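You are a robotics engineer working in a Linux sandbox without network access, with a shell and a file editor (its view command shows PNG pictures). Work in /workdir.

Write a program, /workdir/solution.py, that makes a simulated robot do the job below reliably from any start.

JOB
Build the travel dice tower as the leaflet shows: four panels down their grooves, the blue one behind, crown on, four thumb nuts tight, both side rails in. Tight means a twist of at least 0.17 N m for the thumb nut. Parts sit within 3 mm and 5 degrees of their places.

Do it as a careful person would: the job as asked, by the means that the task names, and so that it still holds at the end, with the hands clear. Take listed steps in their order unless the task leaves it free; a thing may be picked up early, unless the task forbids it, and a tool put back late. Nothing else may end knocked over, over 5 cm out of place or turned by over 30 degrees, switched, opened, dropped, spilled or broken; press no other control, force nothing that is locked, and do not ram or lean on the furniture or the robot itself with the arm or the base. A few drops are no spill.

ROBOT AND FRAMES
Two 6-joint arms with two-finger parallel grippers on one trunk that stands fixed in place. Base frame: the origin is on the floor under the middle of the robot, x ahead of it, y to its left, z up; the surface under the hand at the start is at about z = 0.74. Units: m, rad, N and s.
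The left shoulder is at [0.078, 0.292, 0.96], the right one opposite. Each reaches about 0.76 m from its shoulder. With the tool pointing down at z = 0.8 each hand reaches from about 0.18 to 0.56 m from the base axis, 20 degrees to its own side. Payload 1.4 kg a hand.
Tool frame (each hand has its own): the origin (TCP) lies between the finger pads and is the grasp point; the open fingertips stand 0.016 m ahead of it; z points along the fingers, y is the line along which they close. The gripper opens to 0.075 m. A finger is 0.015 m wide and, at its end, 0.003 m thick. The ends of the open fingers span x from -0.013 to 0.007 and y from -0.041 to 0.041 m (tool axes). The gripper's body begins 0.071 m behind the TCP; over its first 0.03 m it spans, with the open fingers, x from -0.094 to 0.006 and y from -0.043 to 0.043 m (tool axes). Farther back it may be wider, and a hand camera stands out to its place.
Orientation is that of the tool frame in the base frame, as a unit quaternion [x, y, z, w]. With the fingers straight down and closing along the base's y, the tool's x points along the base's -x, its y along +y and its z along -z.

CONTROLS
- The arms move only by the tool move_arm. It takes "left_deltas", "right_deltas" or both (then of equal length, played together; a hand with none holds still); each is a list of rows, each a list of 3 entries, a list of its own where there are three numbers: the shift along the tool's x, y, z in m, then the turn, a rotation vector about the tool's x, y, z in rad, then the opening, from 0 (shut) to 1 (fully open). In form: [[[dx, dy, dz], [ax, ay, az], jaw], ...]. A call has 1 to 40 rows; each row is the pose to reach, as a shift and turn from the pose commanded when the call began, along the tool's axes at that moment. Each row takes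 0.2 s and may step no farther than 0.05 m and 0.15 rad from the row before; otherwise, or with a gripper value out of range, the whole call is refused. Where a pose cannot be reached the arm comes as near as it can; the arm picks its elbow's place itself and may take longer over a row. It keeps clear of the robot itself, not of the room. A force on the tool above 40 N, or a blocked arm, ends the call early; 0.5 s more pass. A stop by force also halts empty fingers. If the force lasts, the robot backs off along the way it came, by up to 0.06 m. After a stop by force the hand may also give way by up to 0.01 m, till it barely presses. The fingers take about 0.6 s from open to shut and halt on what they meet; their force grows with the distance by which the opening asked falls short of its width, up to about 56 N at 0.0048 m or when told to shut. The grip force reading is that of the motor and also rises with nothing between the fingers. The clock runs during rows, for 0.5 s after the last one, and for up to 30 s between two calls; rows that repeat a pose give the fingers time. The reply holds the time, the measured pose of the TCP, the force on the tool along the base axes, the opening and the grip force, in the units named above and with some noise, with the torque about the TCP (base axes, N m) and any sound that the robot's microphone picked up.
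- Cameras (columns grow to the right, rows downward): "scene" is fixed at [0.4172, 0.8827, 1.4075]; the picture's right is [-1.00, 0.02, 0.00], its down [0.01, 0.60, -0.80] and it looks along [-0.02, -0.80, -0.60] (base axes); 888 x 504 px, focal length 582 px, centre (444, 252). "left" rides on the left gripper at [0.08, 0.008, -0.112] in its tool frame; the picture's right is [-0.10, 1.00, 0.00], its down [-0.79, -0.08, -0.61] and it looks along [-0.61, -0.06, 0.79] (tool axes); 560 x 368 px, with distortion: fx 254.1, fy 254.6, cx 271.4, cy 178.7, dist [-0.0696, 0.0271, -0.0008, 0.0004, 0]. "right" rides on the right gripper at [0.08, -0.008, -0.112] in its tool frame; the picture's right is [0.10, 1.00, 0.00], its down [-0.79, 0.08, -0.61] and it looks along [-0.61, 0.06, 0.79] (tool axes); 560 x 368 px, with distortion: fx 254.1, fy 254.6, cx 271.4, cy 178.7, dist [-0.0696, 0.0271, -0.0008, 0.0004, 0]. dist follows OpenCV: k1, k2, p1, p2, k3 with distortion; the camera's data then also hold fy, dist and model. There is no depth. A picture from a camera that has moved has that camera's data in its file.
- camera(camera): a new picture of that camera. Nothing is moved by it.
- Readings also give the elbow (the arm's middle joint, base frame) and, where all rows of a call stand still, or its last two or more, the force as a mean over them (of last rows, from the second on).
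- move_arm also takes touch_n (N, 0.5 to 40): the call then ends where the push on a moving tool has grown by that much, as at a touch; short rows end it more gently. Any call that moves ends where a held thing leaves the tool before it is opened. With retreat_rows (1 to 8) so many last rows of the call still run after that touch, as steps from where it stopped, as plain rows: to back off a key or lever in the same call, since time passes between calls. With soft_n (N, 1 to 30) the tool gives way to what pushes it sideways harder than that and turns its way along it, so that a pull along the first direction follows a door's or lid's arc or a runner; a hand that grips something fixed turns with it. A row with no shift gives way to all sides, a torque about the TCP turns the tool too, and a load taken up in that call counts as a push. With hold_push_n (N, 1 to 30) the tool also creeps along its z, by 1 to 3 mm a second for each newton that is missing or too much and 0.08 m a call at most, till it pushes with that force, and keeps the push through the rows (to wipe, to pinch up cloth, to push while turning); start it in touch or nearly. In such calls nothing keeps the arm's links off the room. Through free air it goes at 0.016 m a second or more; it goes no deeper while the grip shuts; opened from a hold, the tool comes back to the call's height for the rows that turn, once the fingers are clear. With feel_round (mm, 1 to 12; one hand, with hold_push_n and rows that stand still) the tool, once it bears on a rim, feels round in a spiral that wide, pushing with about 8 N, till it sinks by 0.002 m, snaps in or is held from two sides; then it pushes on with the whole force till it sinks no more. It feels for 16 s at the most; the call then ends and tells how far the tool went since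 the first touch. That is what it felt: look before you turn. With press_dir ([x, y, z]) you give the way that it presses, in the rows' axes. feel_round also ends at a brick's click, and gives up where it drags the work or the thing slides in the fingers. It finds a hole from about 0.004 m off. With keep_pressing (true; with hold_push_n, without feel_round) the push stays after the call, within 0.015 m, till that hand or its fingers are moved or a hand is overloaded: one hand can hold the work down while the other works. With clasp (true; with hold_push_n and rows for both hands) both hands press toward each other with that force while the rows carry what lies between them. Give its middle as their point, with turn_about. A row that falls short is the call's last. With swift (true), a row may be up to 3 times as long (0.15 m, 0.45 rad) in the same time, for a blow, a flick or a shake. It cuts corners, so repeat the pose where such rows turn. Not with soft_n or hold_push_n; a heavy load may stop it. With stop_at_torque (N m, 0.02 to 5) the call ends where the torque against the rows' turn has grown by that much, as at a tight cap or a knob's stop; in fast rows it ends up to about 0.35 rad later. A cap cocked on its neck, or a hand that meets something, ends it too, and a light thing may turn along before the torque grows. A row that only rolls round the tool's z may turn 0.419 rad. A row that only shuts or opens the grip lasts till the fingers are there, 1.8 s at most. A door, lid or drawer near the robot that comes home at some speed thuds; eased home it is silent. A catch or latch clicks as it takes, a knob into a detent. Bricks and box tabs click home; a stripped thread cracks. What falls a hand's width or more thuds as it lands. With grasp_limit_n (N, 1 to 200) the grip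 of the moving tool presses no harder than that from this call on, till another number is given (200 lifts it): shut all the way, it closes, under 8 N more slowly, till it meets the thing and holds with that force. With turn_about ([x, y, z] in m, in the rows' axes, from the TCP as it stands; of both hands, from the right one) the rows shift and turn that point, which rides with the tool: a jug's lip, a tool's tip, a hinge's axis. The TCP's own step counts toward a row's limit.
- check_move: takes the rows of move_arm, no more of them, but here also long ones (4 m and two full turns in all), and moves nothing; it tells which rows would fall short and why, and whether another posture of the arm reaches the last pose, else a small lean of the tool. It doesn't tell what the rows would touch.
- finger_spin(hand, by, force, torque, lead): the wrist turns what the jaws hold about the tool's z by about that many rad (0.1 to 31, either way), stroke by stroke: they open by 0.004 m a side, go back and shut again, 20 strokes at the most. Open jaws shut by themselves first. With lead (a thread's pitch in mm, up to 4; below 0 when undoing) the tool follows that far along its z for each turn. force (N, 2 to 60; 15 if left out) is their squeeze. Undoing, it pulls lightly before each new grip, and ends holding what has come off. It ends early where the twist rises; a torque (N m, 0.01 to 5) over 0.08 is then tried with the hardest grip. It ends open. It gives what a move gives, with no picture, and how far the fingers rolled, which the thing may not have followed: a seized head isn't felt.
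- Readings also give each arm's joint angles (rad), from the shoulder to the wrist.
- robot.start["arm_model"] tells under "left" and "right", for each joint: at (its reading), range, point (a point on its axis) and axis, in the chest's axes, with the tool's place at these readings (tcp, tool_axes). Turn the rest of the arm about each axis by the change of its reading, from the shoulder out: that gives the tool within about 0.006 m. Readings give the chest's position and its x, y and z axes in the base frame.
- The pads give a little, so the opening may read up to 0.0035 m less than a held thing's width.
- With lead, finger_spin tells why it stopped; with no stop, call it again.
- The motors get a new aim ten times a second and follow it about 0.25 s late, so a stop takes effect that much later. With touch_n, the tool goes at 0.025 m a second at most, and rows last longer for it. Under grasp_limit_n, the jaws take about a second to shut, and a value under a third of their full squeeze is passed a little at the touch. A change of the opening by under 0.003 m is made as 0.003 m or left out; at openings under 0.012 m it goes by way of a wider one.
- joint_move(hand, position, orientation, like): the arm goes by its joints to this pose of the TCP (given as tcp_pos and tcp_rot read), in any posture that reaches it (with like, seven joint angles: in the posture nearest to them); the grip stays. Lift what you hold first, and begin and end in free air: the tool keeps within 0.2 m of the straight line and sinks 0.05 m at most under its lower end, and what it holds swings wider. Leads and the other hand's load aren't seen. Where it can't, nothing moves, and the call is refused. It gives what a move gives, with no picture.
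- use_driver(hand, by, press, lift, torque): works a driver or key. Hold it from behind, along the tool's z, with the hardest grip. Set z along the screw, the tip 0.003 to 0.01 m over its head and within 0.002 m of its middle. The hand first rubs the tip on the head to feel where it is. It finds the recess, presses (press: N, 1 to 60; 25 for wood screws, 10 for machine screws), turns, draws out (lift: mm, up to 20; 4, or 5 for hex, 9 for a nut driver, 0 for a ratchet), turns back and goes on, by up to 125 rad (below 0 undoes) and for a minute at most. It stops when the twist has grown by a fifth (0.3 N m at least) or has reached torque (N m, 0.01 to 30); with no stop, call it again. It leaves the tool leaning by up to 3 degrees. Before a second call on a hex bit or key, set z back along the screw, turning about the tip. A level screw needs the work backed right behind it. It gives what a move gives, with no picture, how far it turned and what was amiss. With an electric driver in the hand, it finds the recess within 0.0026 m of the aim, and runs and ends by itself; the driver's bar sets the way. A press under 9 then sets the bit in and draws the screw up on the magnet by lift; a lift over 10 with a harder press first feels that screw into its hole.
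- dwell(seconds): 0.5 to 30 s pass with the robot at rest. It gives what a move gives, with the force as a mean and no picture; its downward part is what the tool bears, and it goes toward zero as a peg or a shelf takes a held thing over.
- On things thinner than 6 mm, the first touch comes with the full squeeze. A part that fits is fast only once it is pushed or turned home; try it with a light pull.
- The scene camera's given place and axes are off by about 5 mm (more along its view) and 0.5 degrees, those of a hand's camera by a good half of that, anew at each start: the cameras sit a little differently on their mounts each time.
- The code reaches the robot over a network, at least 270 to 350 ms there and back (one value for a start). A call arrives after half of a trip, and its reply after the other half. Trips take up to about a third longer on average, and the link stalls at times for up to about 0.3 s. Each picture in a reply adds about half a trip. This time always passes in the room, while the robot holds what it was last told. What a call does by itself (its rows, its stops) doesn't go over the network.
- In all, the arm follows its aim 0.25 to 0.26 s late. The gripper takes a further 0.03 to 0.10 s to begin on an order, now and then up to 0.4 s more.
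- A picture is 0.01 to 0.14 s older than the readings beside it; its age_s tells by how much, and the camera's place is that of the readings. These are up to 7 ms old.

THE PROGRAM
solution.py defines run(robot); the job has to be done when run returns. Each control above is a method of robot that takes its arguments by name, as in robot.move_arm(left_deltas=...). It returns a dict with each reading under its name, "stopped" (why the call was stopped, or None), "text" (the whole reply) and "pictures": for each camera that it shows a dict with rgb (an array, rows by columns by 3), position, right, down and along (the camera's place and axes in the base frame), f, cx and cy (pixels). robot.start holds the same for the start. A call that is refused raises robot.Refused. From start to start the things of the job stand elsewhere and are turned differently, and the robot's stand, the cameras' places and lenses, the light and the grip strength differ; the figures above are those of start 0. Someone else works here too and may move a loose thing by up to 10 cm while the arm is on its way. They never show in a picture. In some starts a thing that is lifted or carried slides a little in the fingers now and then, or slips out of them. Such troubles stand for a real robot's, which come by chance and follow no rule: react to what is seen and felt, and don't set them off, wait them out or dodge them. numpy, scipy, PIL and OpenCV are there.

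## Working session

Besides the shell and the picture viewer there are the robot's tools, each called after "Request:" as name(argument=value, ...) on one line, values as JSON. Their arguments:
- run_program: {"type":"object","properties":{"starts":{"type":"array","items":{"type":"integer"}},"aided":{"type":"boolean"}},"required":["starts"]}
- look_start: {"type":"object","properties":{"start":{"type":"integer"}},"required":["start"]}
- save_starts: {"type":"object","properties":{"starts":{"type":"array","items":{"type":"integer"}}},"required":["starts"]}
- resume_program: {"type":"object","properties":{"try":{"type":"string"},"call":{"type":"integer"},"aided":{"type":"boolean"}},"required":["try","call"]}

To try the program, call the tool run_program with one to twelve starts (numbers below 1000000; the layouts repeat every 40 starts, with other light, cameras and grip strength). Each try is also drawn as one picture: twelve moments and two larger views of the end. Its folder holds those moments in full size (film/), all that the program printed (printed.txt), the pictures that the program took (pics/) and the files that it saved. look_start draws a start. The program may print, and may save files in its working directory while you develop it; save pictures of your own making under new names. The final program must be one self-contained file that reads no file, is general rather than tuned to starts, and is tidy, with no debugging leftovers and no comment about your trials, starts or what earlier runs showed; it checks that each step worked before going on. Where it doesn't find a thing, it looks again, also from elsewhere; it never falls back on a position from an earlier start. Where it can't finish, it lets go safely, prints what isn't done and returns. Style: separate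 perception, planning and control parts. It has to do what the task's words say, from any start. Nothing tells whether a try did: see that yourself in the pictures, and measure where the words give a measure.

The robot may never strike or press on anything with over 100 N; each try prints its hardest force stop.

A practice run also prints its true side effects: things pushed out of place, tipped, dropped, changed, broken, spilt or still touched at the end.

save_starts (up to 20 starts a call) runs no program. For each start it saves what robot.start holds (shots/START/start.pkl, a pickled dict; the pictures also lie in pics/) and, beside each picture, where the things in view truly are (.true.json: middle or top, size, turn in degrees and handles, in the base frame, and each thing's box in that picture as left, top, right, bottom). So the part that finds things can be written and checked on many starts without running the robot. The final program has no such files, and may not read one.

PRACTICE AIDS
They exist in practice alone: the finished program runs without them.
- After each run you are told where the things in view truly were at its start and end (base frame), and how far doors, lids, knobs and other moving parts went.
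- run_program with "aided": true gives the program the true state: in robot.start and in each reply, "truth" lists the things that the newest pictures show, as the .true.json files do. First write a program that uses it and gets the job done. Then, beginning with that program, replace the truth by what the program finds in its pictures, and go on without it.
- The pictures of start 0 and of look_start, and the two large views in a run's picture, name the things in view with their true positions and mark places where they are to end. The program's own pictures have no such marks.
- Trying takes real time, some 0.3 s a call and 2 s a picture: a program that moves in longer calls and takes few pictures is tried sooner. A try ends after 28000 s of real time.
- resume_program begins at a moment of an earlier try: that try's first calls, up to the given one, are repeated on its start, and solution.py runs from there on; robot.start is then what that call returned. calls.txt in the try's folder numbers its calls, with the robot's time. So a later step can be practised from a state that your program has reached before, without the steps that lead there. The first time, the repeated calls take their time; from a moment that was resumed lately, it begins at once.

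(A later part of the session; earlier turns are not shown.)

```bash
cd /workdir && cat src/00* src/10_geometry.py src/20_arm.py src/30_shapes.py 2>/dev/null
```

```text
"""Builds the travel dice tower with two soft arms and their hand cameras.

Geometry    poses, the arms' kinematics and the shapes of the parts
Perception  fits those shapes to pictures and learns the arms' errors from them
Planning    chooses the frame's place, grips, view points and free paths
Control     moves the arms
The job     the leaflet's steps, each checked before the next
"""
import itertools
import math

import cv2
import numpy as np
from scipy.sparse.csgraph import dijkstra
from scipy.spatial.transform import Rotation

# ======================================================================
# Geometry
# ======================================================================

MM = 0.001
TABLE = 0.74


def rot(v):
    return cv2.Rodrigues(np.asarray(v, float))[0]


def rotvec(R):
    v = np.array([R[2, 1] - R[1, 2], R[0, 2] - R[2, 0], R[1, 0] - R[0, 1]]) / 2
    sine, cosine = np.linalg.norm(v), (np.trace(R) - 1) / 2
    if cosine < -0.99:
        return cv2.Rodrigues(np.ascontiguousarray(R))[0].ravel()
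    return v * (math.atan2(sine, cosine) / sine if sine > 1e-9 else 1.0)


def pose(R=None, p=(0, 0, 0)):
    T = np.eye(4)
    if R is not None:
        T[:3, :3] = R
    T[:3, 3] = p
    return T


def shift(x=0.0, y=0.0, z=0.0):
    """A translation; arrays give a stack of them."""
    x, y, z = np.broadcast_arrays(x, y, z)
    T = np.tile(np.eye(4), x.shape + (1, 1))
    T[..., 0, 3], T[..., 1, 3], T[..., 2, 3] = x, y, z
    return T


def turn(axis, angle):
    """A turn about 'x', 'y' or 'z'; an array of angles gives a stack of them."""
    i, j = {'x': (1, 2), 'y': (2, 0), 'z': (0, 1)}[axis]
    T = np.tile(np.eye(4), np.shape(angle) + (1, 1))
    T[..., i, i] = T[..., j, j] = np.cos(angle)
    T[..., j, i] = np.sin(angle)
    T[..., i, j] = -np.sin(angle)
    return T


def flat(x, y, z, yaw):
    return shift(x, y, z) @ turn('z', yaw)


def yaw_of(T):
    return math.atan2(T[1, 0], T[0, 0])


def tilt_of(T):
    return math.acos(np.clip(T[2, 2], -1, 1))


def inv(T):
    out = np.zeros_like(T)
    out[..., :3, :3] = np.swapaxes(T[..., :3, :3], -1, -2)
    out[..., :3, 3] = -(out[..., :3, :3] @ T[..., :3, 3:])[..., 0]
    out[..., 3, 3] = 1
    return out


def apply(T, P):
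    """Points (n, 3) moved by a pose or by a stack of poses."""
    P = np.asarray(P, float)
    return P @ np.swapaxes(T[..., :3, :3], -1, -2) + (T[..., None, :3, 3] if P.ndim > 1 else T[..., :3, 3])


def twist(x):
    return pose(rot(x[3:]), x[:3])


def untwist(T):
    return np.r_[T[:3, 3], rotvec(T[:3, :3])]


def adjoint(T):
    R = T[:3, :3]
    return np.block([[R, np.cross(T[:3, 3], R.T).T], [np.zeros((3, 3)), R]])


def apart(A, B):
    """Distance and angle between two poses."""
    d = untwist(inv(A) @ B)
    return np.linalg.norm(d[:3]), np.linalg.norm(d[3:])


def between(A, B, count):
    """Poses on the straight way from A (left out) to B."""
    d = untwist(inv(A) @ B)
    return [A @ twist(d * k / count) for k in range(1, count + 1)]


def through(poses, step, angle):
    """Poses along straight ways from the first of these to the last, no farther apart than told."""
    way = []
    for A, B in zip(poses, poses[1:]):
        way += between(A, B, max(1, math.ceil(np.max(apart(A, B) / np.array([step, angle])))))
    return way


def wrap(angle, period=2 * math.pi):
    return (angle + period / 2) % period - period / 2


def ramp(x, low, high):
    return np.clip((x - low) / (high - low), 0, 1)


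def lattice(*axes):
    return np.column_stack([a.ravel() for a in np.meshgrid(*axes, indexing='ij')]).astype(float)


# ---------------------------------------------------------------------- arms

SIDE = {'left': 1.0, 'right': -1.0}
OTHER = {'left': 'right', 'right': 'left'}
OPENING = 0.075
JOINT_RANGE = np.array([[-2.583, 3.019], [-1.536, 2.059], [0.035, 3.054],
                        [-1.536, 1.536], [0.035, 3.107], [-2.059, 2.059]])
JOINT_AXIS = 'zyyyxz'
UPPER_ARM, FOREARM, STRAIGHT_ELBOW = 0.264, math.hypot(0.245, 0.06), math.atan2(0.06, 0.245)
DOWN = np.diag([-1.0, 1.0, -1.0, 1.0])
FLANGE = shift(-0.044, 0, -0.1663) @ DOWN
# link, mass and its middle in that link
MASSES = [(1, 1.5, (0, 0, 0.13)), (2, 1.0, (0.12, 0, 0.05)), (3, 0.45, (0, 0, -0.05)),
          (4, 0.4, (-0.02, 0, -0.01)), (5, 0.75, (-0.045, 0, -0.07))]


def joint_signs(hand):
    s = SIDE[hand]
    return np.array([-s, 1, 1, 1, s, s])


def shoulder(hand):
    return shift(0.06, 0.3 * SIDE[hand], 0.96)


def links(hand, q, base=None):
    """The six links' poses and the tool's, for one set of joint angles or a stack."""
    a = (np.asarray(q) - [0, 0, math.pi / 2, math.pi / 2, math.pi / 2, 0]) * joint_signs(hand)
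    steps = [(0, 0, 0), (0.02, 0, 0), (0, 0, 0.264), (0.245, 0, 0.06), (0, 0, -0.074), (0, 0, 0)]
    T, out = shoulder(hand) if base is None else base, []
    for k, step in enumerate(steps):
        T = T @ pose(None, step) @ turn(JOINT_AXIS[k], a[..., k])
        out.append(T)
    return out + [T @ FLANGE]


def joint_axes(hand, chain):
    return [s * T[..., :3, 'xyz'.index(axis)] for T, axis, s in zip(chain, JOINT_AXIS, joint_signs(hand))]


def gravity_torques(hand, q):
    chain = links(hand, q)
    axes = joint_axes(hand, chain)
    torque = np.zeros(np.shape(q))
    for link, mass, middle in MASSES:
        p = apply(chain[link], middle)
        for j in range(1, link + 1):
            d = p - chain[j][..., :3, 3]
            torque[..., j] += 9.81 * mass * (d[..., 0] * axes[j][..., 1] - d[..., 1] * axes[j][..., 0])
    return torque


def slack_of(q):
    """How much farther the arm could go (m) before it is stretched out or a joint is at its end."""
    span = np.sqrt(UPPER_ARM ** 2 + FOREARM ** 2 + 2 * UPPER_ARM * FOREARM * np.cos(q[..., 2] - STRAIGHT_ELBOW))
    room = np.minimum(q - JOINT_RANGE[:, 0], JOINT_RANGE[:, 1] - q).min(-1)
    return np.minimum(UPPER_ARM + FOREARM - span, 0.15 * room)


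def solve_joints(hand, T):
    """Joint angles for tool poses, and the reach that is left over (m; below 0: out of reach)."""
    s = SIDE[hand]
    w = (T @ inv(FLANGE))[..., :3, 3] - shoulder(hand)[:3, 3]
    swing = np.arctan2(w[..., 1], w[..., 0])
    M = turn('z', -swing) @ T @ DOWN
    pitch = np.arctan2(M[..., 0, 2], M[..., 2, 2])
    lean = np.arcsin(np.clip(-M[..., 1, 2], -1, 1))
    roll = np.arctan2(M[..., 1, 0], M[..., 1, 1])
    r = np.hypot(w[..., 0], w[..., 1]) - 0.02 + 0.074 * np.sin(pitch)
    h = w[..., 2] + 0.074 * np.cos(pitch)
    bend = np.arccos(np.clip((r * r + h * h - UPPER_ARM ** 2 - FOREARM ** 2) / (2 * UPPER_ARM * FOREARM), -1, 1))
    lift = np.arctan2(r, h) - np.arctan2(FOREARM * np.sin(bend), UPPER_ARM + FOREARM * np.cos(bend))
    elbow = bend + STRAIGHT_ELBOW
    q = np.stack([-s * swing, lift, elbow, pitch - lift - elbow + math.pi, math.pi / 2 + s * lean, s * roll], -1)
    return q, np.minimum(UPPER_ARM + FOREARM - np.hypot(r, h), slack_of(q))


def hand_down(yaw, pitch):
    """A tool pointing down; with pitch > 0 its wrist leans toward its camera's side."""
    return turn('z', yaw) @ DOWN @ turn('y', -np.asarray(pitch))


def hand_balls(opening):
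    """Balls (x, y, z, radius in the tool frame) that cover the gripper and its camera."""
    balls = []
    for s in (-1, 1):
        for x, out, z, r in [(1, 2, 13, 3), (-7, 2, 12, 3), (2, 3, 3, 4), (-10, 3, 3, 4), (0, 5, -12, 6),
                             (-17, 5, -12, 6), (0, 8, -32, 9), (-28, 8, -32, 9), (-2, 14, -55, 14), (-48, 12, -55, 13)]:
            balls.append((x, s * (opening / MM / 2 + out), z, r))
        balls += [(x, s * 27, -90, 21) for x in (-12, -44, -76)]
    balls += [(-12, 0, -90, 21), (-76, 0, -90, 21), (-44, 0, -125, 42), (-44, 0, -170, 42),
              (30, 0, -125, 16), (88, 0, -122, 33)]
    return np.array(balls) * MM


def arm_balls(chain, tool_balls):
    """Middles and radii of balls over the whole arm, for a stack of link poses."""
    middles = [apply(chain[1], [(0, 0, z) for z in (0.12, 0.19, 0.264)]),
               apply(chain[2], [(x, 0, 0.06) for x in (0.06, 0.12, 0.18, 0.245)]),
               apply(chain[3], [(0.03, 0, -0.074), (-0.03, 0, -0.074)]),
               apply(chain[6], tool_balls[:, :3])]
    return np.concatenate(middles, -2), np.r_[np.full(9, 0.045), tool_balls[:, 3]]


# ---------------------------------------------------------------------- shapes

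def box(x, y, z, T=None):
    """A box from its spans in mm, as (pose of its middle, half sizes)."""
    low, high = np.sort(np.array([x, y, z], float) * MM).T
    middle = pose(None, (low + high) / 2)
    return (middle if T is None else T @ middle), (high - low) / 2


class Solid:
    """A union of boxes."""

    def __init__(self, boxes):
        self.boxes = list(boxes)
        self.into = inv(np.array([b[0] for b in self.boxes]).reshape(-1, 4, 4))
        self.half = np.array([b[1] for b in self.boxes]).reshape(-1, 1, 3)

    def placed(self, T):
        return [(T @ middle, half) for middle, half in self.boxes]

    def distance(self, P):
        d = np.abs(apply(self.into, P.reshape(-1, 3))) - self.half
        d = np.linalg.norm(np.maximum(d, 0), axis=2) + np.minimum(d.max(2), 0)
        return d.min(0, initial=1.0).reshape(P.shape[:-1])

    def hides(self, eye, P):
        origin = apply(self.into, eye[None])
        way = apply(self.into, P) - origin
        way[np.abs(way) < 1e-9] = 1e-9
        half = self.half - 0.05 * MM
        a, b = (-half - origin) / way, (half - origin) / way
        enter, leave = np.minimum(a, b).max(2), np.maximum(a, b).min(2)
        end = 1 - 0.4 * MM / np.linalg.norm(P - eye, axis=1)
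        return ((enter < leave) & (enter < end) & (leave > 0)).any(0)


class Shape(Solid):
    """A solid with what a camera sees of it: points on its edges, and patches of known colour.

    Lines, rings and rods are in mm. `core` boxes hide things but show no edges of their own.
    """

    def __init__(self, boxes=(), core=(), lines=(), rings=(), rods=(), patches=(), step=3.0):
        super().__init__(list(boxes) + list(core))
        self.step, self.rods = step * MM, np.array(rods, float) * MM
        self.patches = [(colour, np.asarray(P, float) * MM, gain) for colour, P, gain in patches]
        edges = [self._box_edge(T, half, axis, u, v) for T, half in boxes
                 for axis in range(3) for u in (-1, 1) for v in (-1, 1)]
        for line in lines:
            line = np.array(line, float) * MM
            edges += [self._line(a, b) for a, b in zip(line, line[1:])]
        for x, y, z, radius in rings:
            t = np.linspace(0, 2 * math.pi, max(10, int(6 * radius / step)), endpoint=False)
            edges.append((np.column_stack([x + radius * np.cos(t), y + radius * np.sin(t), z + 0 * t]) * MM,
                          np.column_stack([-np.sin(t), np.cos(t), 0 * t])))
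        self.points, self.tangents = (np.vstack(a) for a in zip(*edges))
        self.corners = lattice(*zip(self.points.min(0), self.points.max(0)))
        self.middle = self.corners.mean(0)
        self.extent = self.corners[-1] - self.middle
        self.radius = np.linalg.norm(self.extent)

    def _line(self, a, b):
        length = np.linalg.norm(b - a)
        n = max(2, int(length / self.step))
        return a + np.outer((np.arange(n) + 0.5) / n, b - a), np.tile((b - a) / length, (n, 1))

    def _box_edge(self, T, half, axis, u, v):
        """One edge of a box, without the stretches where another box goes on flush."""
        i, j = (axis + 1) % 3, (axis + 2) % 3
        U, V, along = u * T[:3, i], v * T[:3, j], T[:3, axis] * half[axis]
        middle = T[:3, 3] + U * half[i] + V * half[j]
        P, D = self._line(middle - along, middle + along)
        beside, above, across = (self.distance(P + 0.2 * MM * d) < 0 for d in (U - V, V - U, U + V))
        real = ~(beside | above | across) | ((beside ^ above) & across)
        return P[real], D[real]

    def edges(self, eye):
        """Edge points and their directions, with the rods' outlines as seen from the eye."""
        P, D = [self.points], [self.tangents]
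        for x, y, radius, low, high in self.rods:
            toward = math.atan2(eye[1] - y, eye[0] - x)
            graze = math.acos(min(1, radius / max(math.hypot(eye[0] - x, eye[1] - y), 1e-6)))
            for a in (toward - graze, toward + graze):
                u, v = x + radius * math.cos(a), y + radius * math.sin(a)
                points, tangents = self._line(np.array([u, v, low]), np.array([u, v, high]))
                P.append(points)
                D.append(tangents)
        return np.vstack(P), np.vstack(D)


# The kit's measures in mm. Every part has its origin under its middle; the frame's x points to the felt.
TOWER_X, POST, POST_TOP, STUD_TOP, BASE_TOP = -54.5, 45.0, 154.5, 174.0, 18.0
SLOT_X, SLOT_Y, SLOT_FLOOR = 53.2, 44.75, 12.0
PANEL_HALF, CROWN_HALF, CROWN_HEIGHT, CROWN_HOLE = 39.5, 59.0, 12.0, 31.0
NUT_RADIUS, NUT_HEIGHT, RAIL_HALF, RAIL_HEIGHT, TRAY_FLOOR = 11.8, 15.0, 48.0, 30.0, 6.0
STUDS = [(TOWER_X + u * POST, v * POST) for u in (-1, 1) for v in (-1, 1)]
PANELS = ('yellow', 'red', 'blue', 'clear')
NUTS = ('nut 1', 'nut 2', 'nut 3', 'nut 4')
RAILS = ('rail 1', 'rail 2')
PANEL_HEIGHT = {'yellow': 102.0, 'red': 134.0, 'blue': 134.0, 'clear': 134.0}
PANEL_RAMP = {'yellow': 44.2, 'red': 107.5}


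def mm_pose(x, y, z, degrees=0):
    return flat(x * MM, y * MM, z * MM, math.radians(degrees))


IN_STAND = {'yellow': mm_pose(-58, -30, 8) @ turn('x', 0.035), 'red': mm_pose(58, 55, 8) @ turn('x', 0.035),
            'blue': mm_pose(-58, 55, 8), 'clear': mm_pose(58, -30, 8)}
PANEL_SEAT = {'yellow': mm_pose(TOWER_X + POST, 0, POST_TOP - 102, -90),
              'red': mm_pose(TOWER_X - POST, 0, POST_TOP - 134, 90),
              'blue': mm_pose(TOWER_X, POST, POST_TOP - 134),
              'clear': mm_pose(TOWER_X, -POST, POST_TOP - 134)}
CROWN_SEAT = mm_pose(TOWER_X, 0, POST_TOP)
NUT_SEATS = [mm_pose(x, y, POST_TOP + CROWN_HEIGHT) for x, y in STUDS]
RAIL_SEATS = [mm_pose(SLOT_X, s * SLOT_Y, SLOT_FLOOR) for s in (-1, 1)]


def span(low, high, count):
    return np.linspace(low, high, count)


def frame_shape():
    top = (SLOT_FLOOR, BASE_TOP)
    boxes = [box((-120, 120), (-68.2, 68.2), (0, SLOT_FLOOR)), box((-120, 4.5), (-68.2, 68.2), top),
             box((102, 120), (-68.2, 68.2), top), box((4.5, 102), (-38.7, 38.7), top),
             box((4.5, 102), (50.8, 68.2), top), box((4.5, 102), (-50.8, -68.2), top),
             box((105.9, 114), (-50, 50), (BASE_TOP, 41.3)),
             box((-85, 0), (-33.3, 33.3), (-4, 0), mm_pose(-14.2, 0, 20.6) @ turn('y', 0.33))]
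    for u, v in itertools.product((-1, 1), repeat=2):
        post = mm_pose(TOWER_X + u * POST, v * POST, 0)
        for x, y, z in [((-5, 10), (-5, 10), POST_TOP), ((-10, -5), (3, 10), POST_TOP),
                        ((3, 10), (-10, -5), POST_TOP), ((-10, -3), (-10, -3), POST_TOP)] + [((-3, 3), (-10, -5), 52.5)] * (u > 0):
            boxes.append(box(u * np.array(x), v * np.array(y), (BASE_TOP, z), post))
    felt = [(105.9, -38.1, 21), (-6.8, -38.1, 21), (-6.8, 38.1, 21), (105.9, 38.1, 21)]
    posts = np.vstack([lattice([x - 10.5, x + 10.5], [y + 5 * np.sign(y)], span(40, 150, 3)) for x, y in STUDS])
    studs = [box((x - 2.1, x + 2.1), (y - 2.1, y + 2.1), (POST_TOP, STUD_TOP - 1)) for x, y in STUDS]
    return Shape(boxes, core=studs, lines=[felt], rings=[(x, y, STUD_TOP, 1.6) for x, y in STUDS],
                 rods=[(x, y, 3.05, POST_TOP + 2, STUD_TOP - 3) for x, y in STUDS],
                 patches=[('green', lattice(span(5, 98, 6), span(-31, 31, 5), [21.5]), 0.5),
                          ('green', lattice(span(5, 115, 6), [-52, 52], [21.5]), -0.3),
                          ('wood', posts, 0.05)])


def panel_boxes(name, T=None):
    T = np.eye(4) if T is None else T
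    boxes = [box((-PANEL_HALF, PANEL_HALF), (-2.5, 2.5), (0, PANEL_HEIGHT[name]), T)]
    if name in PANEL_RAMP:
        boxes.append(box((-33, 33), (-53, 1), (-3.5, 0), T @ mm_pose(0, -2.5, PANEL_RAMP[name]) @ turn('x', 0.418)))
    return boxes


def panel_faces(name):
    return lattice(span(-33, 33, 4), [-3, 3], span(25, PANEL_HEIGHT[name] - 6, 5))


def panel_shape(name):
    return Shape(panel_boxes(name), patches=[(name, panel_faces(name), 0.3)] * (name != 'clear'), step=2.5)


def stand_shape(filled=()):
    """The stand; while it is looked for, with the coloured panels that it holds."""
    boxes, patches = [box((-115, 115), (-85, 85), (0, 26))], []
    for name in filled:
        boxes += panel_boxes(name, IN_STAND[name])
        patches.append((name, apply(IN_STAND[name], panel_faces(name) * MM) / MM, 0.25))
    slots = [apply(IN_STAND[name], np.array([(-40.5, y, 18), (40.5, y, 18)]) * MM) / MM
             for name in PANELS for y in (-3.2, 3.2)]
    return Shape(boxes, lines=slots, patches=patches)


def tray_shape():
    wall = (TRAY_FLOOR, 13)
    boxes = [box((-140, 140), (-107.5, 107.5), (0, TRAY_FLOOR))]
    for s in (-1, 1):
        boxes += [box((s * 140, s * 134), (-107.5, 107.5), wall), box((-134, 134), (s * 107.5, s * 101.5), wall)]

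    def rim(x, y, z):
        return np.vstack([lattice(span(-x, x, 7), [-y, y], [z]), lattice([-x, x], span(-y, y, 6), [z])])
    return Shape(boxes, patches=[('wood', rim(124, 91, 6.5), -0.4), ('wood', rim(152, 120, 0.5), 0.4)], step=4)


def crown_shape():
    o, i, z = CROWN_HALF, CROWN_HOLE, (0, CROWN_HEIGHT)
    boxes = [box((s * o, s * i), (-o, o), z) for s in (-1, 1)] + [box((-i, i), (s * o, s * i), z) for s in (-1, 1)]
    top = lattice(span(-52, 52, 8), span(-52, 52, 8), [CROWN_HEIGHT + 0.5])
    return Shape(boxes, rings=[(u * POST, v * POST, CROWN_HEIGHT, 3.4) for u in (-1, 1) for v in (-1, 1)],
                 patches=[('wood', top[np.abs(top[:, :2]).max(1) > 35], 0.2)], step=2.5)


def nut_shape():
    core = [box((-11.2, 11.2), (-3, 3), (3, NUT_HEIGHT - 0.1), turn('z', k * math.pi / 6)) for k in range(6)]
    t = np.arange(8) * math.pi / 4

    def ring(radius):
        return np.column_stack([radius * np.cos(t), radius * np.sin(t), np.full(8, NUT_HEIGHT + 0.5)])
    return Shape(core=core, rings=[(0, 0, NUT_HEIGHT, NUT_RADIUS), (0, 0, NUT_HEIGHT, 3.1), (0, 0, 2.9, NUT_RADIUS)],
                 rods=[(0, 0, NUT_RADIUS, 4, NUT_HEIGHT - 1)], patches=[('brass', ring(8), 0.6)], step=1.5)


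def rail_shape():
    faces = lattice(span(-44, 44, 6), [-5.5, 0, 5.5], [10, 20, RAIL_HEIGHT + 0.5])
    return Shape([box((-RAIL_HALF, RAIL_HALF), (-5, 5), (0, RAIL_HEIGHT))], step=2, patches=[('wood', faces, 0.4)])


def finger_shape():
    """The outline of the fully open fingers as the hand's own camera sees it."""
    lines = [[(-14.7, 37.5, 5), (-37.55, 37.5, -30)], [(4.89, 38.37, 16), (4.89, 39.57, 16)],
             [(4.89, 41.57, 11), (6, 44.35, -10), (6, 47.22, -18), (8, 53.42, -38)]]
    return Shape(lines=[np.array(line) * (1, s, 1) for line in lines for s in (-1, 1)], step=1)


def gripper_boxes(opening, T):
    """Boxes that hide what lies behind a gripper from the other hand's camera."""
    half = opening / MM / 2
    boxes = [box((-96, 10), (-48, 48), (-68, -210), T), box((10, 115), (-25, 25), (-92, -150), T)]
    for s in (-1, 1):
        for x, out, z in [((-14, 7), 6, (0, 17)), ((-26, 7), 10, (-16, 0)), ((-42, 9), 18, (-38, -16)), ((-60, 11), 30, (-68, -38))]:
            boxes.append(box(x, (s * (half - 0.5), s * (half + out)), z, T))
    return boxes


def gripper_hulls(opening):
    """Corners of convex pieces that cover the gripper in its own camera's picture."""
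    tip = [(5, 0, 16), (5, 4, 16), (-10, 0, 13), (-15, 0, 5), (6, 8, -12), (-26, 0, -12)]
    root = [(6, 8, -12), (-26, 0, -12), (-55, 0, -56), (10, 0, -64), (10, 30, -64), (8, 17, -38)]
    fingers = [(np.array(piece) + (0, opening / MM / 2, 0)) * (1, s, 1) for piece in (tip, root) for s in (-1, 1)]
    return [P * MM for P in fingers + [lattice([-94, -30, 12], [-60, 0, 60], [-62, -100])]]
```

```bash
cd /workdir && cat src/40_vision.py
```

```text
# ======================================================================
# Perception
# ======================================================================

COLOURS = {  # from the logarithms of red, green and blue, with the fingers taken as grey
    'green': lambda r, g, b: ramp(g - r, 0.2, 0.4) * ramp(g - b, 0.0, 0.12),
    'blue': lambda r, g, b: ramp(b - r, 0.35, 0.65) * ramp(b - g, 0.12, 0.3),
    'red': lambda r, g, b: ramp(r - g, 0.6, 0.9) * ramp(b - g, -0.25, -0.1),
    'yellow': lambda r, g, b: ramp(g - b, 0.6, 0.9) * ramp(g - r, -0.45, -0.3),
    'brass': lambda r, g, b: ramp(g - b, 0.65, 0.95) * ramp(g - r, -0.6, -0.45),
    'wood': lambda r, g, b: ramp(r - b, 0.24, 0.4) * ramp(r - g, 0.07, 0.14),
}


class View:
    """A hand camera's picture, with its lens and the part of it that the gripper leaves free."""

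    def __init__(self, hand, picture):
        self.hand, self.rgb = hand, np.asarray(picture['rgb'], np.float32) / 255
        self.height, self.width = self.rgb.shape[:2]
        self.focal = np.array([picture['f'], picture.get('fy', picture['f'])], float)
        self.centre = np.array([picture['cx'], picture['cy']], float) - 0.5
        self.dist = np.array(picture.get('dist', np.zeros(5)), float)
        u, _, vt = np.linalg.svd(np.column_stack([picture['right'], picture['down'], picture['along']]))
        self.read_pose = pose(u @ vt, picture['position'])
        self.rgb *= 0.42 / max(float(np.median(self.rgb[:self.height // 2])), 0.02)
        self.tone = np.sqrt(self.rgb)
        self.free = np.ones((self.height, self.width), np.uint8)
        self.white = np.zeros(3, np.float32)
        self.cache = {}

    def mask_gripper(self, tool, opening):
        """Leaves out the gripper (tool: its pose in the camera) and takes its grey as white."""
        covered = np.zeros_like(self.free)
        for P in gripper_hulls(opening):
            uv = np.clip(self.project(apply(tool, P)), -2000, 2000)
            cv2.fillConvexPoly(covered, cv2.convexHull(np.rint(uv).astype(np.int32)), 1)
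        self.free = 1 - cv2.dilate(covered, np.ones((5, 5), np.uint8))
        logs = np.log(self.rgb[cv2.erode(covered, np.ones((15, 15), np.uint8)) > 0] + 0.02)
        self.white = np.median(logs - logs.mean(1, keepdims=True), 0)
        self.cache = {}

    def project(self, P):
        depth = np.maximum(P[..., 2], 1e-3)
        x, y = P[..., 0] / depth, P[..., 1] / depth
        k1, k2, p1, p2, k3 = self.dist
        r2 = np.minimum(x * x + y * y, 4.0)
        g = 1 + r2 * (k1 + r2 * (k2 + r2 * k3))
        return np.stack([x * g + 2 * p1 * x * y + p2 * (r2 + 2 * x * x),
                         y * g + p1 * (r2 + 2 * y * y) + 2 * p2 * x * y], -1) * self.focal + self.centre

    def sample(self, image, uv, layer=None):
        """The image's values at these pixels; 0 off the picture and on the gripper."""
        u, v = np.rint(uv[..., 0]), np.rint(uv[..., 1])
        inside = (u > 2) & (u < self.width - 3) & (v > 2) & (v < self.height - 3)
        u, v = np.where(inside, u, 0).astype(int), np.where(inside, v, 0).astype(int)
        return (image[v, u] if layer is None else image[layer, v, u]) * (inside & (self.free[v, u] > 0))

    def shows(self, P):
        """Whether points (in the camera) fall on the free part of the picture."""
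        return (self.sample(self.free, self.project(P)) > 0) & (P[..., 2] > 0.02)

    def colour(self, name):
        if name not in self.cache:
            logs = np.log(cv2.GaussianBlur(self.rgb, (0, 0), 0.8) + 0.02) - self.white
            self.cache[name] = COLOURS[name](*cv2.split(logs))
        return self.cache[name]

    def edge_layers(self, blur):
        """How much edge there is near each pixel, for each of twelve directions."""
        if 'edges' not in self.cache:
            tone = cv2.GaussianBlur(self.tone, (0, 0), 0.8)
            grey = tone.mean(2, keepdims=True)
            tone = np.concatenate([grey * 3 ** 0.5, 2 * (tone - grey)], 2)
            gx, gy = cv2.Sobel(tone, -1, 1, 0, scale=0.125), cv2.Sobel(tone, -1, 0, 1, scale=0.125)
            a, b = (gx * gx - gy * gy).sum(2), 2 * (gx * gy).sum(2)
            power, angle = np.hypot(a, b), np.arctan2(b, a)
            power = power / (power + 0.045 ** 2) * self.free
            self.cache['edges'] = [power * np.exp(3 * (np.cos(angle - k * math.pi / 6) - 1)) for k in range(12)]
        if blur not in self.cache:
            wide = int(4 * blur + 6) | 1
            self.cache[blur] = np.stack([cv2.GaussianBlur(e, (0, 0), blur) - cv2.blur(cv2.blur(e, (wide, wide)), (wide, wide))
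                                         for e in self.cache['edges']]) * np.float32(1.5 + blur)
        return self.cache[blur]

    def nearest_edges(self, uv, normal, reach):
        """For each point: the offset (px) along its normal to the likeliest edge, and that edge's weight."""
        s = np.arange(-2 * reach - 2, 2 * reach + 3) * 0.5
        along = np.column_stack([normal[:, 1], -normal[:, 0]])
        profile = 0
        for t in (-1.2, 0, 1.2):
            X = (uv[:, None] + s[:, None] * normal[:, None] + t * along[:, None]).astype(np.float32)
            profile = profile + cv2.remap(self.tone, X[..., 0], X[..., 1], cv2.INTER_CUBIC, borderMode=cv2.BORDER_REPLICATE) / 3
        step = profile[:, 2:] - profile[:, :-2]
        grey = step.mean(2, keepdims=True)
        m = np.sqrt(3 * grey[..., 0] ** 2 + 4 * ((step - grey) ** 2).sum(2))
        inner, s = m[:, 1:-1], s[2:-2]
        peak = (inner >= m[:, :-2]) & (inner > m[:, 2:]) & (inner > 0.02)
        rank = np.where(peak, np.sqrt(inner) * np.exp(-0.5 * (s / (0.6 * reach)) ** 2), 0)
        i, k = np.arange(len(uv)), rank.argmax(1)
        a, b, c = m[i, k], m[i, k + 1], m[i, k + 2]
        offset = s[k] + 0.25 * np.clip((a - c) / np.minimum(a - 2 * b + c, -1e-6), -1, 1)
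        return offset, np.where(rank[i, k] > 0, np.minimum(b / 0.1, 1.0), 0)


class Fit:
    """Fits one shape to one view. Poses are the shape's in the camera; `others` may hide it."""

    def __init__(self, view, shape, others, rng):
        self.view, self.shape, self.others, self.rng = view, shape, others, rng

    def unhidden(self, C, P):
        seen = ~self.shape.hides(inv(C)[:3, 3], P)
        seen[seen] = ~self.others.hides(np.zeros(3), apply(C, P[seen]))
        return seen

    def outline(self, C):
        """The visible edge points with their directions, pixels, normals and weights."""
        P, D = self.shape.edges(inv(C)[:3, 3])
        Pc = apply(C, P)
        uv = self.view.project(Pc)
        tangent = self.view.project(apply(C, P + self.shape.step * D)) - uv
        length = np.linalg.norm(tangent, axis=1)
        seen = self.view.shows(Pc) & (length > 0.3)
        seen[seen] = self.unhidden(C, P[seen])
        normal = tangent[seen, ::-1] * (-1, 1) / length[seen, None]
        return P[seen], D[seen], uv[seen], normal, np.minimum(1, length[seen] / 2.5)

    def colour_scores(self, C, poses):
        score = np.zeros(len(poses))
        for colour, P, gain in self.shape.patches:
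            P = P[self.unhidden(C, P)]
            if len(P):
                score += gain * self.view.sample(self.view.colour(colour), self.view.project(apply(poses, P))).mean(1)
        return score

    def scores(self, C, poses, blur, count):
        """How well each pose explains the picture, going by what is visible at the pose C."""
        P, D = self.shape.edges(inv(C)[:3, 3])
        pick = self.rng.permutation(len(P))[:4 * count]
        pick = pick[self.unhidden(C, P[pick])][:count]
        if len(pick) < 8:
            return np.zeros(len(poses))
        uv = self.view.project(apply(poses, P[pick]))
        tangent = self.view.project(apply(poses, P[pick] + MM * D[pick])) - uv
        layer = np.rint(np.arctan2(tangent[..., 0], -tangent[..., 1]) * 12 / math.pi).astype(int) % 12
        weight = np.linalg.norm(tangent, axis=2)
        edges = (self.view.sample(self.view.edge_layers(blur), uv, layer) * weight).sum(1) / (weight.sum(1) + 1e-9)
        return edges + self.colour_scores(C, poses)

    def search(self, C, cov, blurs, count=200):
        """A cross-entropy search round the pose C, whose twist has this covariance."""
        mean, spread, stiff = np.zeros(6), cov, np.linalg.inv(cov)
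        centre = pose(None, self.shape.middle)
        to_centre = adjoint(inv(centre))

        def posed(x):
            return C @ centre @ twist(to_centre @ x) @ inv(centre)
        for blur in blurs:
            X = mean + self.rng.standard_normal((count, 6)) @ np.linalg.cholesky(spread).T
            score = self.scores(posed(mean), np.array([posed(x) for x in X]), blur, 200) - 0.002 * (X @ stiff * X).sum(1)
            best = X[np.argsort(-score)[:count // 10]]
            spread = 0.7 * (best - mean).T @ (best - mean) / len(best) + 0.15 * spread
            mean = best[:len(best) // 2].mean(0)
        return posed(mean)

    def refine(self, C, expected, cov, reaches=(3, 2, 2)):
        """Robust least squares on the edges, from C and held loosely to the expected pose."""
        stiff = 0.1 * np.linalg.inv(cov)
        for reach in reaches:
            P, _, uv, normal, share = self.outline(C)
            if len(P) < 12:
                return None
            offset, weight = self.view.nearest_edges(uv, normal, reach)
            Pc = apply(C, P)
            G = np.column_stack([((self.view.project(Pc + 1e-5 * C[:3, k]) - uv) * normal).sum(1) for k in range(3)]) / 1e-5
            J, x, home = np.hstack([G, np.cross(P, G)]), np.zeros(6), untwist(inv(C) @ expected)
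            for _ in range(6):
                W = share * weight / (1 + ((offset - J @ x) / (0.2 * reach + 0.1)) ** 2) ** 2
                H = J.T @ (J * W[:, None])
                x = np.linalg.solve(H + stiff, J.T @ (W * offset) + stiff @ home)
            C = C @ twist(x)
        rest = offset - J @ x
        matched = share * (np.abs(rest) < 0.7) * ramp(weight, 0.15, 0.4)
        return Sighting(C, H, J.T @ (W * rest), matched.sum() / share.sum(), share.sum(), self.colour_share(C))

    def colour_share(self, C):
        """How much of the shape's own colour shows where it should (1 if that is not in view)."""
        values = []
        for colour, P, gain in self.shape.patches:
            P = apply(C, P[self.unhidden(C, P)])
            if gain > 0:
                values += list(self.view.sample(self.view.colour(colour), self.view.project(P[self.view.shows(P)])))
        return float(np.mean(values)) if len(values) > 2 else 1.0

    def best(self, C, cov, tries=2):
        """The best fit near an expected pose."""
        corners = self.shape.corners[apply(C, self.shape.corners)[:, 2] > 0.03]
        if not len(corners):
            return None
        uv = self.view.project(apply(C, corners))
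        moves = [self.view.project(apply(C @ twist(0.01 * x), corners)) - uv for x in np.linalg.cholesky(cov).T]
        doubt = 100 * np.median(np.linalg.norm(moves, axis=(0, 2)))
        blurs = [b for b in (6, 6, 4, 4, 2.5, 2.5, 1.5, 1.5) if b < max(2.6, 0.8 * doubt)]
        starts = [C] + [self.search(C, 1.5 * cov, blurs) for _ in range(tries if doubt > 1.0 else 0)]
        found = [s for s in (self.refine(start, C, cov) for start in starts) if s]
        return max(found, key=Sighting.merit, default=None)


class Sighting:
    """A fitted pose with the edges' information about it and how well the shape matched."""

    def __init__(self, C, information, gradient, matched, size, colour):
        self.C, self.information, self.gradient = C, information, gradient
        self.matched, self.size, self.colour = matched, size, colour

    def merit(self):
        return self.matched * self.size / (self.size + 10) * (0.5 + 0.5 * self.colour)
```

```bash
cd /workdir && cat src/50_world.py
```

```text
def sd6(sideways, up, tilt, yaw):
    """Standard deviations of a pose: two in mm, two in degrees."""
    return np.array([sideways * MM, sideways * MM, up * MM] + [math.radians(a) for a in (tilt, tilt, yaw)])


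class Thing:
    """A part of the scene. T is its pose in its parent: another thing, a hand or (None) the room."""

    def __init__(self, shape, block, period, opaque):
        self.shape, self.block, self.period, self.opaque = shape, block, period, opaque
        self.merit = 0.5 if opaque else 0.35
        self.parent, self.T = None, None


class World:
    """A Kalman filter over the poses of all things and over what the arms' readings get wrong."""

    PLAY = np.array([2.5, 2.0, 2.0, 2.5, 3.0, 4.0]) * 1e-3
    ARM_DOUBT = {'base': sd6(5, 5, 0.8, 0.2), 'zero': np.full(6, 0.03), 'play': PLAY, 'sag': np.array([1e-3, 4e-3]),
                 'tool': sd6(0.7, 0.7, 0.15, 0.15), 'mount': np.r_[2 * MM, 2 * MM, 4 * MM, np.full(3, 0.005)]}
    MODEL_DOUBT = np.diag(sd6(0.15, 0.15, 0.06, 0.06) ** 2)

    def __init__(self, start):
        self.rng = np.random.default_rng(0)
        self.x, self.P, self.blocks, self.things = np.zeros(0), np.zeros((0, 0)), {}, {}
        self.q, self.mount, self.opening, self.latest, self.table_edge = {}, {}, {}, {}, None
        for hand in SIDE:
            for name, sd in self.ARM_DOUBT.items():
                self.blocks[hand, name] = self._grow(sd)
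            self.x[self.blocks[hand, 'sag']] = 0.5e-3, 10e-3
            self.q[hand] = np.delete(start['arm_model'][hand]['at'], 2)
            self.mount[hand] = inv(links(hand, self.q[hand])[6]) @ View(hand, start['pictures'][hand]).read_pose
            self.opening[hand] = start[hand + '_grip_width']
        self.fingers = finger_shape()
        kinds = [('frame', frame_shape(), 360), ('stand', stand_shape(), 360), ('tray', tray_shape(), 180),
                 ('crown', crown_shape(), 90)]
        kinds += [(name, panel_shape(name), 360 if name in PANEL_RAMP else 180) for name in PANELS]
        kinds += [(name, nut_shape(), 0) for name in NUTS] + [(name, rail_shape(), 180) for name in RAILS]
        for name, shape, period in kinds:
            self.things[name] = Thing(shape, self._grow(np.ones(6)), math.radians(period), name != 'clear')

    def _grow(self, sd):
        n = len(self.x)
        self.x = np.r_[self.x, np.zeros(len(sd))]
        self.P = np.pad(self.P, (0, len(sd)))
        self.P[n:, n:] = np.diag(sd ** 2)
        return slice(n, len(self.x))

    # -- the arms

    def _value(self, hand, name):
        return self.x[self.blocks[hand, name]]

    def _joint_errors(self, hand, q):
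        return (self._value(hand, 'zero') + self._value(hand, 'play')
                + gravity_torques(hand, q) * np.repeat(self._value(hand, 'sag'), 3))

    def chain(self, hand, q):
        """The true poses of the links and the tool at these joint readings."""
        chain = links(hand, q + self._joint_errors(hand, q), shoulder(hand) @ twist(self._value(hand, 'base')))
        return chain[:6] + [chain[6] @ twist(self._value(hand, 'tool'))]

    def joints_for(self, hand, T):
        """The joint readings at which the tool truly has these poses, and the reach left over."""
        base = shoulder(hand) @ twist(self._value(hand, 'base'))
        q, slack = solve_joints(hand, shoulder(hand) @ inv(base) @ T @ inv(twist(self._value(hand, 'tool'))))
        q = q - self._joint_errors(hand, q - self._value(hand, 'zero'))
        return q, np.minimum(slack, slack_of(q))

    def _arm(self, hand):
        """The true tool pose, and its derivative by the state."""
        chain, torque = self.chain(hand, self.q[hand]), gravity_torques(hand, self.q[hand])
        sag = np.column_stack([torque * (np.arange(6) < 3), torque * (np.arange(6) >= 3)])
        axes = np.array(joint_axes(hand, chain))
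        screws = np.hstack([np.cross([T[:3, 3] for T in chain[:6]], axes), axes]).T
        J = np.zeros((6, len(self.x)))
        for name, block in [('base', adjoint(shoulder(hand))), ('zero', screws), ('play', screws),
                            ('sag', screws @ sag), ('tool', adjoint(chain[6]))]:
            J[:, self.blocks[hand, name]] = block
        return chain[6], J

    def camera_in_tool(self, hand):
        return self.mount[hand] @ twist(self._value(hand, 'mount'))

    def note_joints(self, hand, q, detour=0.0):
        """New readings. The play in the joints is forgotten as the arm moves."""
        way = max(np.linalg.norm(q - self.q[hand]), detour)
        keep = math.exp(-way / 0.6 - 0.1 * min(way / 0.02, 1))
        block = self.blocks[hand, 'play']
        self.x[block] *= keep
        self.P[block] *= keep
        self.P[:, block] *= keep
        self.P[block, block] += np.diag(self.PLAY ** 2) * (1 - keep ** 2)
        self.q[hand] = q

    # -- the things

    def locate(self, name):
        """The pose of a thing or tool in the room, and its derivative (a twist of the room) by the state."""
        if name is None:
            return np.eye(4), np.zeros((6, len(self.x)))
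        if name in SIDE:
            return self._arm(name)
        thing = self.things[name]
        T, J = self.locate(thing.parent)
        T = T @ thing.T
        J[:, thing.block] = adjoint(T)
        return T, J

    def pose(self, name):
        return self.locate(name)[0]

    def relative(self, name, to):
        return inv(self.pose(to)) @ self.pose(name)

    def known(self):
        return [name for name, thing in self.things.items() if thing.T is not None]

    def root(self, name):
        """The hand that carries a thing, else None."""
        while name in self.things:
            name = self.things[name].parent
        return name

    def put(self, name, parent, T, sd):
        """Starts a thing anew at a pose in its parent."""
        thing = self.things[name]
        thing.parent, thing.T = parent, T
        self.P[thing.block], self.P[:, thing.block] = 0, 0
        self.loosen(name, sd)

    def loosen(self, name, sd):
        thing = self.things[name]
        about = adjoint(pose(None, thing.shape.middle))
        self.P[thing.block, thing.block] += about @ np.diag(sd ** 2) @ about.T

    def hand_over(self, name, parent, sd):
        """Gives a thing a new parent, where it is."""
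        self.put(name, parent, self.relative(name, parent), sd)

    def forget(self, name):
        self.things[name].parent = self.things[name].T = None

    def doubt(self, name, to, point):
        """The standard deviation (m) of where a point of one thing lies in another."""
        (T, J), (_, J_to) = self.locate(name), self.locate(to)
        J = (adjoint(inv(T @ pose(None, point))) @ (J - J_to))[:3]
        return math.sqrt(np.linalg.eigvalsh(J @ self.P @ J.T)[-1])

    # -- pictures

    def view(self, hand, picture):
        view = View(hand, picture)
        self.note_joints(hand, solve_joints(hand, view.read_pose @ inv(self.mount[hand]))[0])
        view.mask_gripper(inv(self.camera_in_tool(hand)), self.opening[hand])
        self.latest[hand] = view
        return view

    def camera(self, hand):
        T, J = self.locate(hand)
        T = T @ self.camera_in_tool(hand)
        J[:, self.blocks[hand, 'mount']] = adjoint(T)
        return T, J

    def expect(self, hand, name):
        """A thing's pose in a hand's camera, its derivative by the state and its covariance."""
        (camera, J_camera), (T, J) = self.camera(hand), self.locate(name)
        J = adjoint(inv(T)) @ (J - J_camera)
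        return inv(camera) @ T, J, J @ self.P @ J.T + self.MODEL_DOUBT

    def screens(self, hand, but=(), frame=None):
        """All that can hide things from a hand's camera, as one solid."""
        other, into = OTHER[hand], np.eye(4) if frame is None else inv(frame)
        boxes = gripper_boxes(self.opening[other], into @ self.pose(other))
        for name in self.known():
            if name not in but and self.things[name].opaque:
                boxes += self.things[name].shape.placed(into @ self.pose(name))
        return Solid(boxes)

    def fitter(self, view, name, shape=None):
        others = self.screens(view.hand, [name], self.camera(view.hand)[0])
        return Fit(view, shape or self.things[name].shape, others, self.rng)

    def sight(self, view, name, extra=None, tries=2):
        """Looks for a thing near where it is expected; `extra` widens the search."""
        C, _, cov = self.expect(view.hand, name)
        if extra is not None:
            about = adjoint(pose(None, self.things[name].shape.middle))
            cov = cov + about @ np.diag(extra ** 2) @ about.T
        return self.fitter(view, name).best(C, cov, tries)

    def _innovation(self, hand, name, sighting):
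        C, J, _ = self.expect(hand, name)
        H = sighting.information
        scale = np.linalg.inv(np.eye(6) + H @ self.MODEL_DOUBT)
        pull = scale @ (H @ untwist(inv(C) @ sighting.C) + sighting.gradient)
        return J, scale @ H, pull

    def surprise(self, hand, name, sighting):
        """How far a sighting lies from what was expected (chi square)."""
        J, H, pull = self._innovation(hand, name, sighting)
        gain = np.linalg.solve(np.eye(6) + H @ J @ self.P @ J.T, pull)
        return float(gain @ np.linalg.lstsq(H, pull, rcond=1e-9)[0])

    def accept(self, hand, name, sighting):
        J, H, pull = self._innovation(hand, name, sighting)
        PJ = self.P @ J.T
        K = PJ @ np.linalg.inv(np.eye(6) + H @ J @ PJ)
        self.x += K @ pull
        self.P -= K @ H @ PJ.T
        self.P = (self.P + self.P.T) / 2
        for name in self.known():
            thing = self.things[name]
            thing.T = thing.T @ twist(self.x[thing.block])
            self.x[thing.block] = 0

    def learn_mount(self, hand, picture):
        """Finds the camera's true place on the hand from the open fingers in its picture."""
        view = View(hand, picture)
        C, block = inv(self.camera_in_tool(hand)), self.blocks[hand, 'mount']
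        J = np.zeros((6, len(self.x)))
        J[:, block] = -adjoint(inv(C))
        seen = Fit(view, self.fingers, Solid([]), self.rng).best(C, J @ self.P @ J.T + 4 * self.MODEL_DOUBT, tries=3)
        if seen is None or seen.matched < 0.7:
            return False
        H = 0.5 * seen.information
        PJ = self.P @ J.T
        K = PJ @ np.linalg.inv(np.eye(6) + H @ J @ PJ)
        self.x += K @ (H @ untwist(inv(C) @ seen.C) + 0.5 * seen.gradient)
        self.P -= K @ H @ PJ.T
        return True

    def recognise(self, view, name, wider=()):
        """Corrects a thing's pose from a view. True: seen. False: missing. None: it can't show."""
        thing = self.things[name]
        if self.fitter(view, name).outline(self.expect(view.hand, name)[0])[4].sum() < 25:
            return None
        for extra in (None, *wider):
            seen = self.sight(view, name, extra)
            if seen is None or seen.merit() < thing.merit + 0.08 * (extra is not None):
                continue
            if self.surprise(view.hand, name, seen) > 40:
                if not wider:
                    continue
                self.loosen(name, wider[0] if extra is None else extra)
            if self.surprise(view.hand, name, seen) < 60:
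                self.accept(view.hand, name, seen)
                return True
        return False

    def scan(self, view, name, centre, reach, height, shape=None, keep=4):
        """Sightings of a thing that stands upright at that height, anywhere within reach of a point."""
        fit = self.fitter(view, name, shape)
        shape, period = fit.shape, self.things[name].period
        camera, J_camera = self.camera(view.hand)
        step = np.clip(shape.radius / 8, 5 * MM, 14 * MM)
        offsets = np.arange(-reach, reach + 1e-9, step)
        spots = lattice(centre[0] + offsets, centre[1] + offsets, [height])
        body = np.vstack([shape.middle, (shape.corners + shape.middle) / 2])
        spots = spots[view.shows(apply(inv(camera), spots[:, None] + body)).mean(1) > 0.3]
        if not len(spots):
            return []
        places, scores = [], []
        for yaw in np.linspace(0, period, max(1, int(period * shape.radius / step / 1.3)), endpoint=False):
            typical = inv(camera) @ flat(*spots.mean(0), yaw)
            scores.append(Fit(view, shape, Solid([]), self.rng).scores(
                typical, inv(camera) @ flat(*spots.T, yaw), 2.5 if step < 9 * MM else 4, 70))
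            places.append(np.column_stack([spots, np.full(len(spots), yaw)]))
        places, scores, found = np.vstack(places), np.concatenate(scores), []
        for _ in range(keep):
            place = places[scores.argmax()]
            scores[(np.linalg.norm(places[:, :2] - place[:2], axis=1) < 3 * step)
                   & (np.abs(wrap(places[:, 3] - place[3], period or 1)) < 0.35)] = -1
            T = flat(*place)
            J = adjoint(inv(T)) @ J_camera
            cov = J @ self.P @ J.T + np.diag(sd6(0.7 * step / MM, 0.5, 0.2, math.degrees(0.7 * step / shape.radius)) ** 2)
            seen = fit.best(inv(camera) @ T, cov)
            if seen and seen.merit() > 0.3:
                found.append(max(seen, fit.best(seen.C, 0.2 * cov) or seen, key=Sighting.merit))
        return sorted(found, key=Sighting.merit, reverse=True)

    def adopt(self, hand, name, sighting, height):
        """Takes a sighting of a thing that stands upright at that height as its first."""
        T = self.camera(hand)[0] @ sighting.C
        self.put(name, None, flat(T[0, 3], T[1, 3], height, yaw_of(T)), sd6(30, 0.3, 0.1, 10))
        self.accept(hand, name, sighting)

    def find_table_edge(self, view, front, y):
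        """Follows the wood from the things' front toward the robot, as far as it shows."""
        camera = self.camera(view.hand)[0]
        screens, edge = self.screens(view.hand), front
        for x in np.arange(front, 0.15, -3 * MM):
            P = lattice([x], y + np.linspace(-0.15, 0.15, 30), [TABLE + MM])
            P = apply(inv(camera), P[~screens.hides(camera[:3, 3], P)])
            P = P[view.shows(P)]
            if len(P) >= 6 and view.sample(view.colour('wood'), view.project(P)).mean() > 0.5:
                edge = x
            elif edge - x > 0.015:
                break
        self.table_edge = min(edge, self.table_edge or edge)
```

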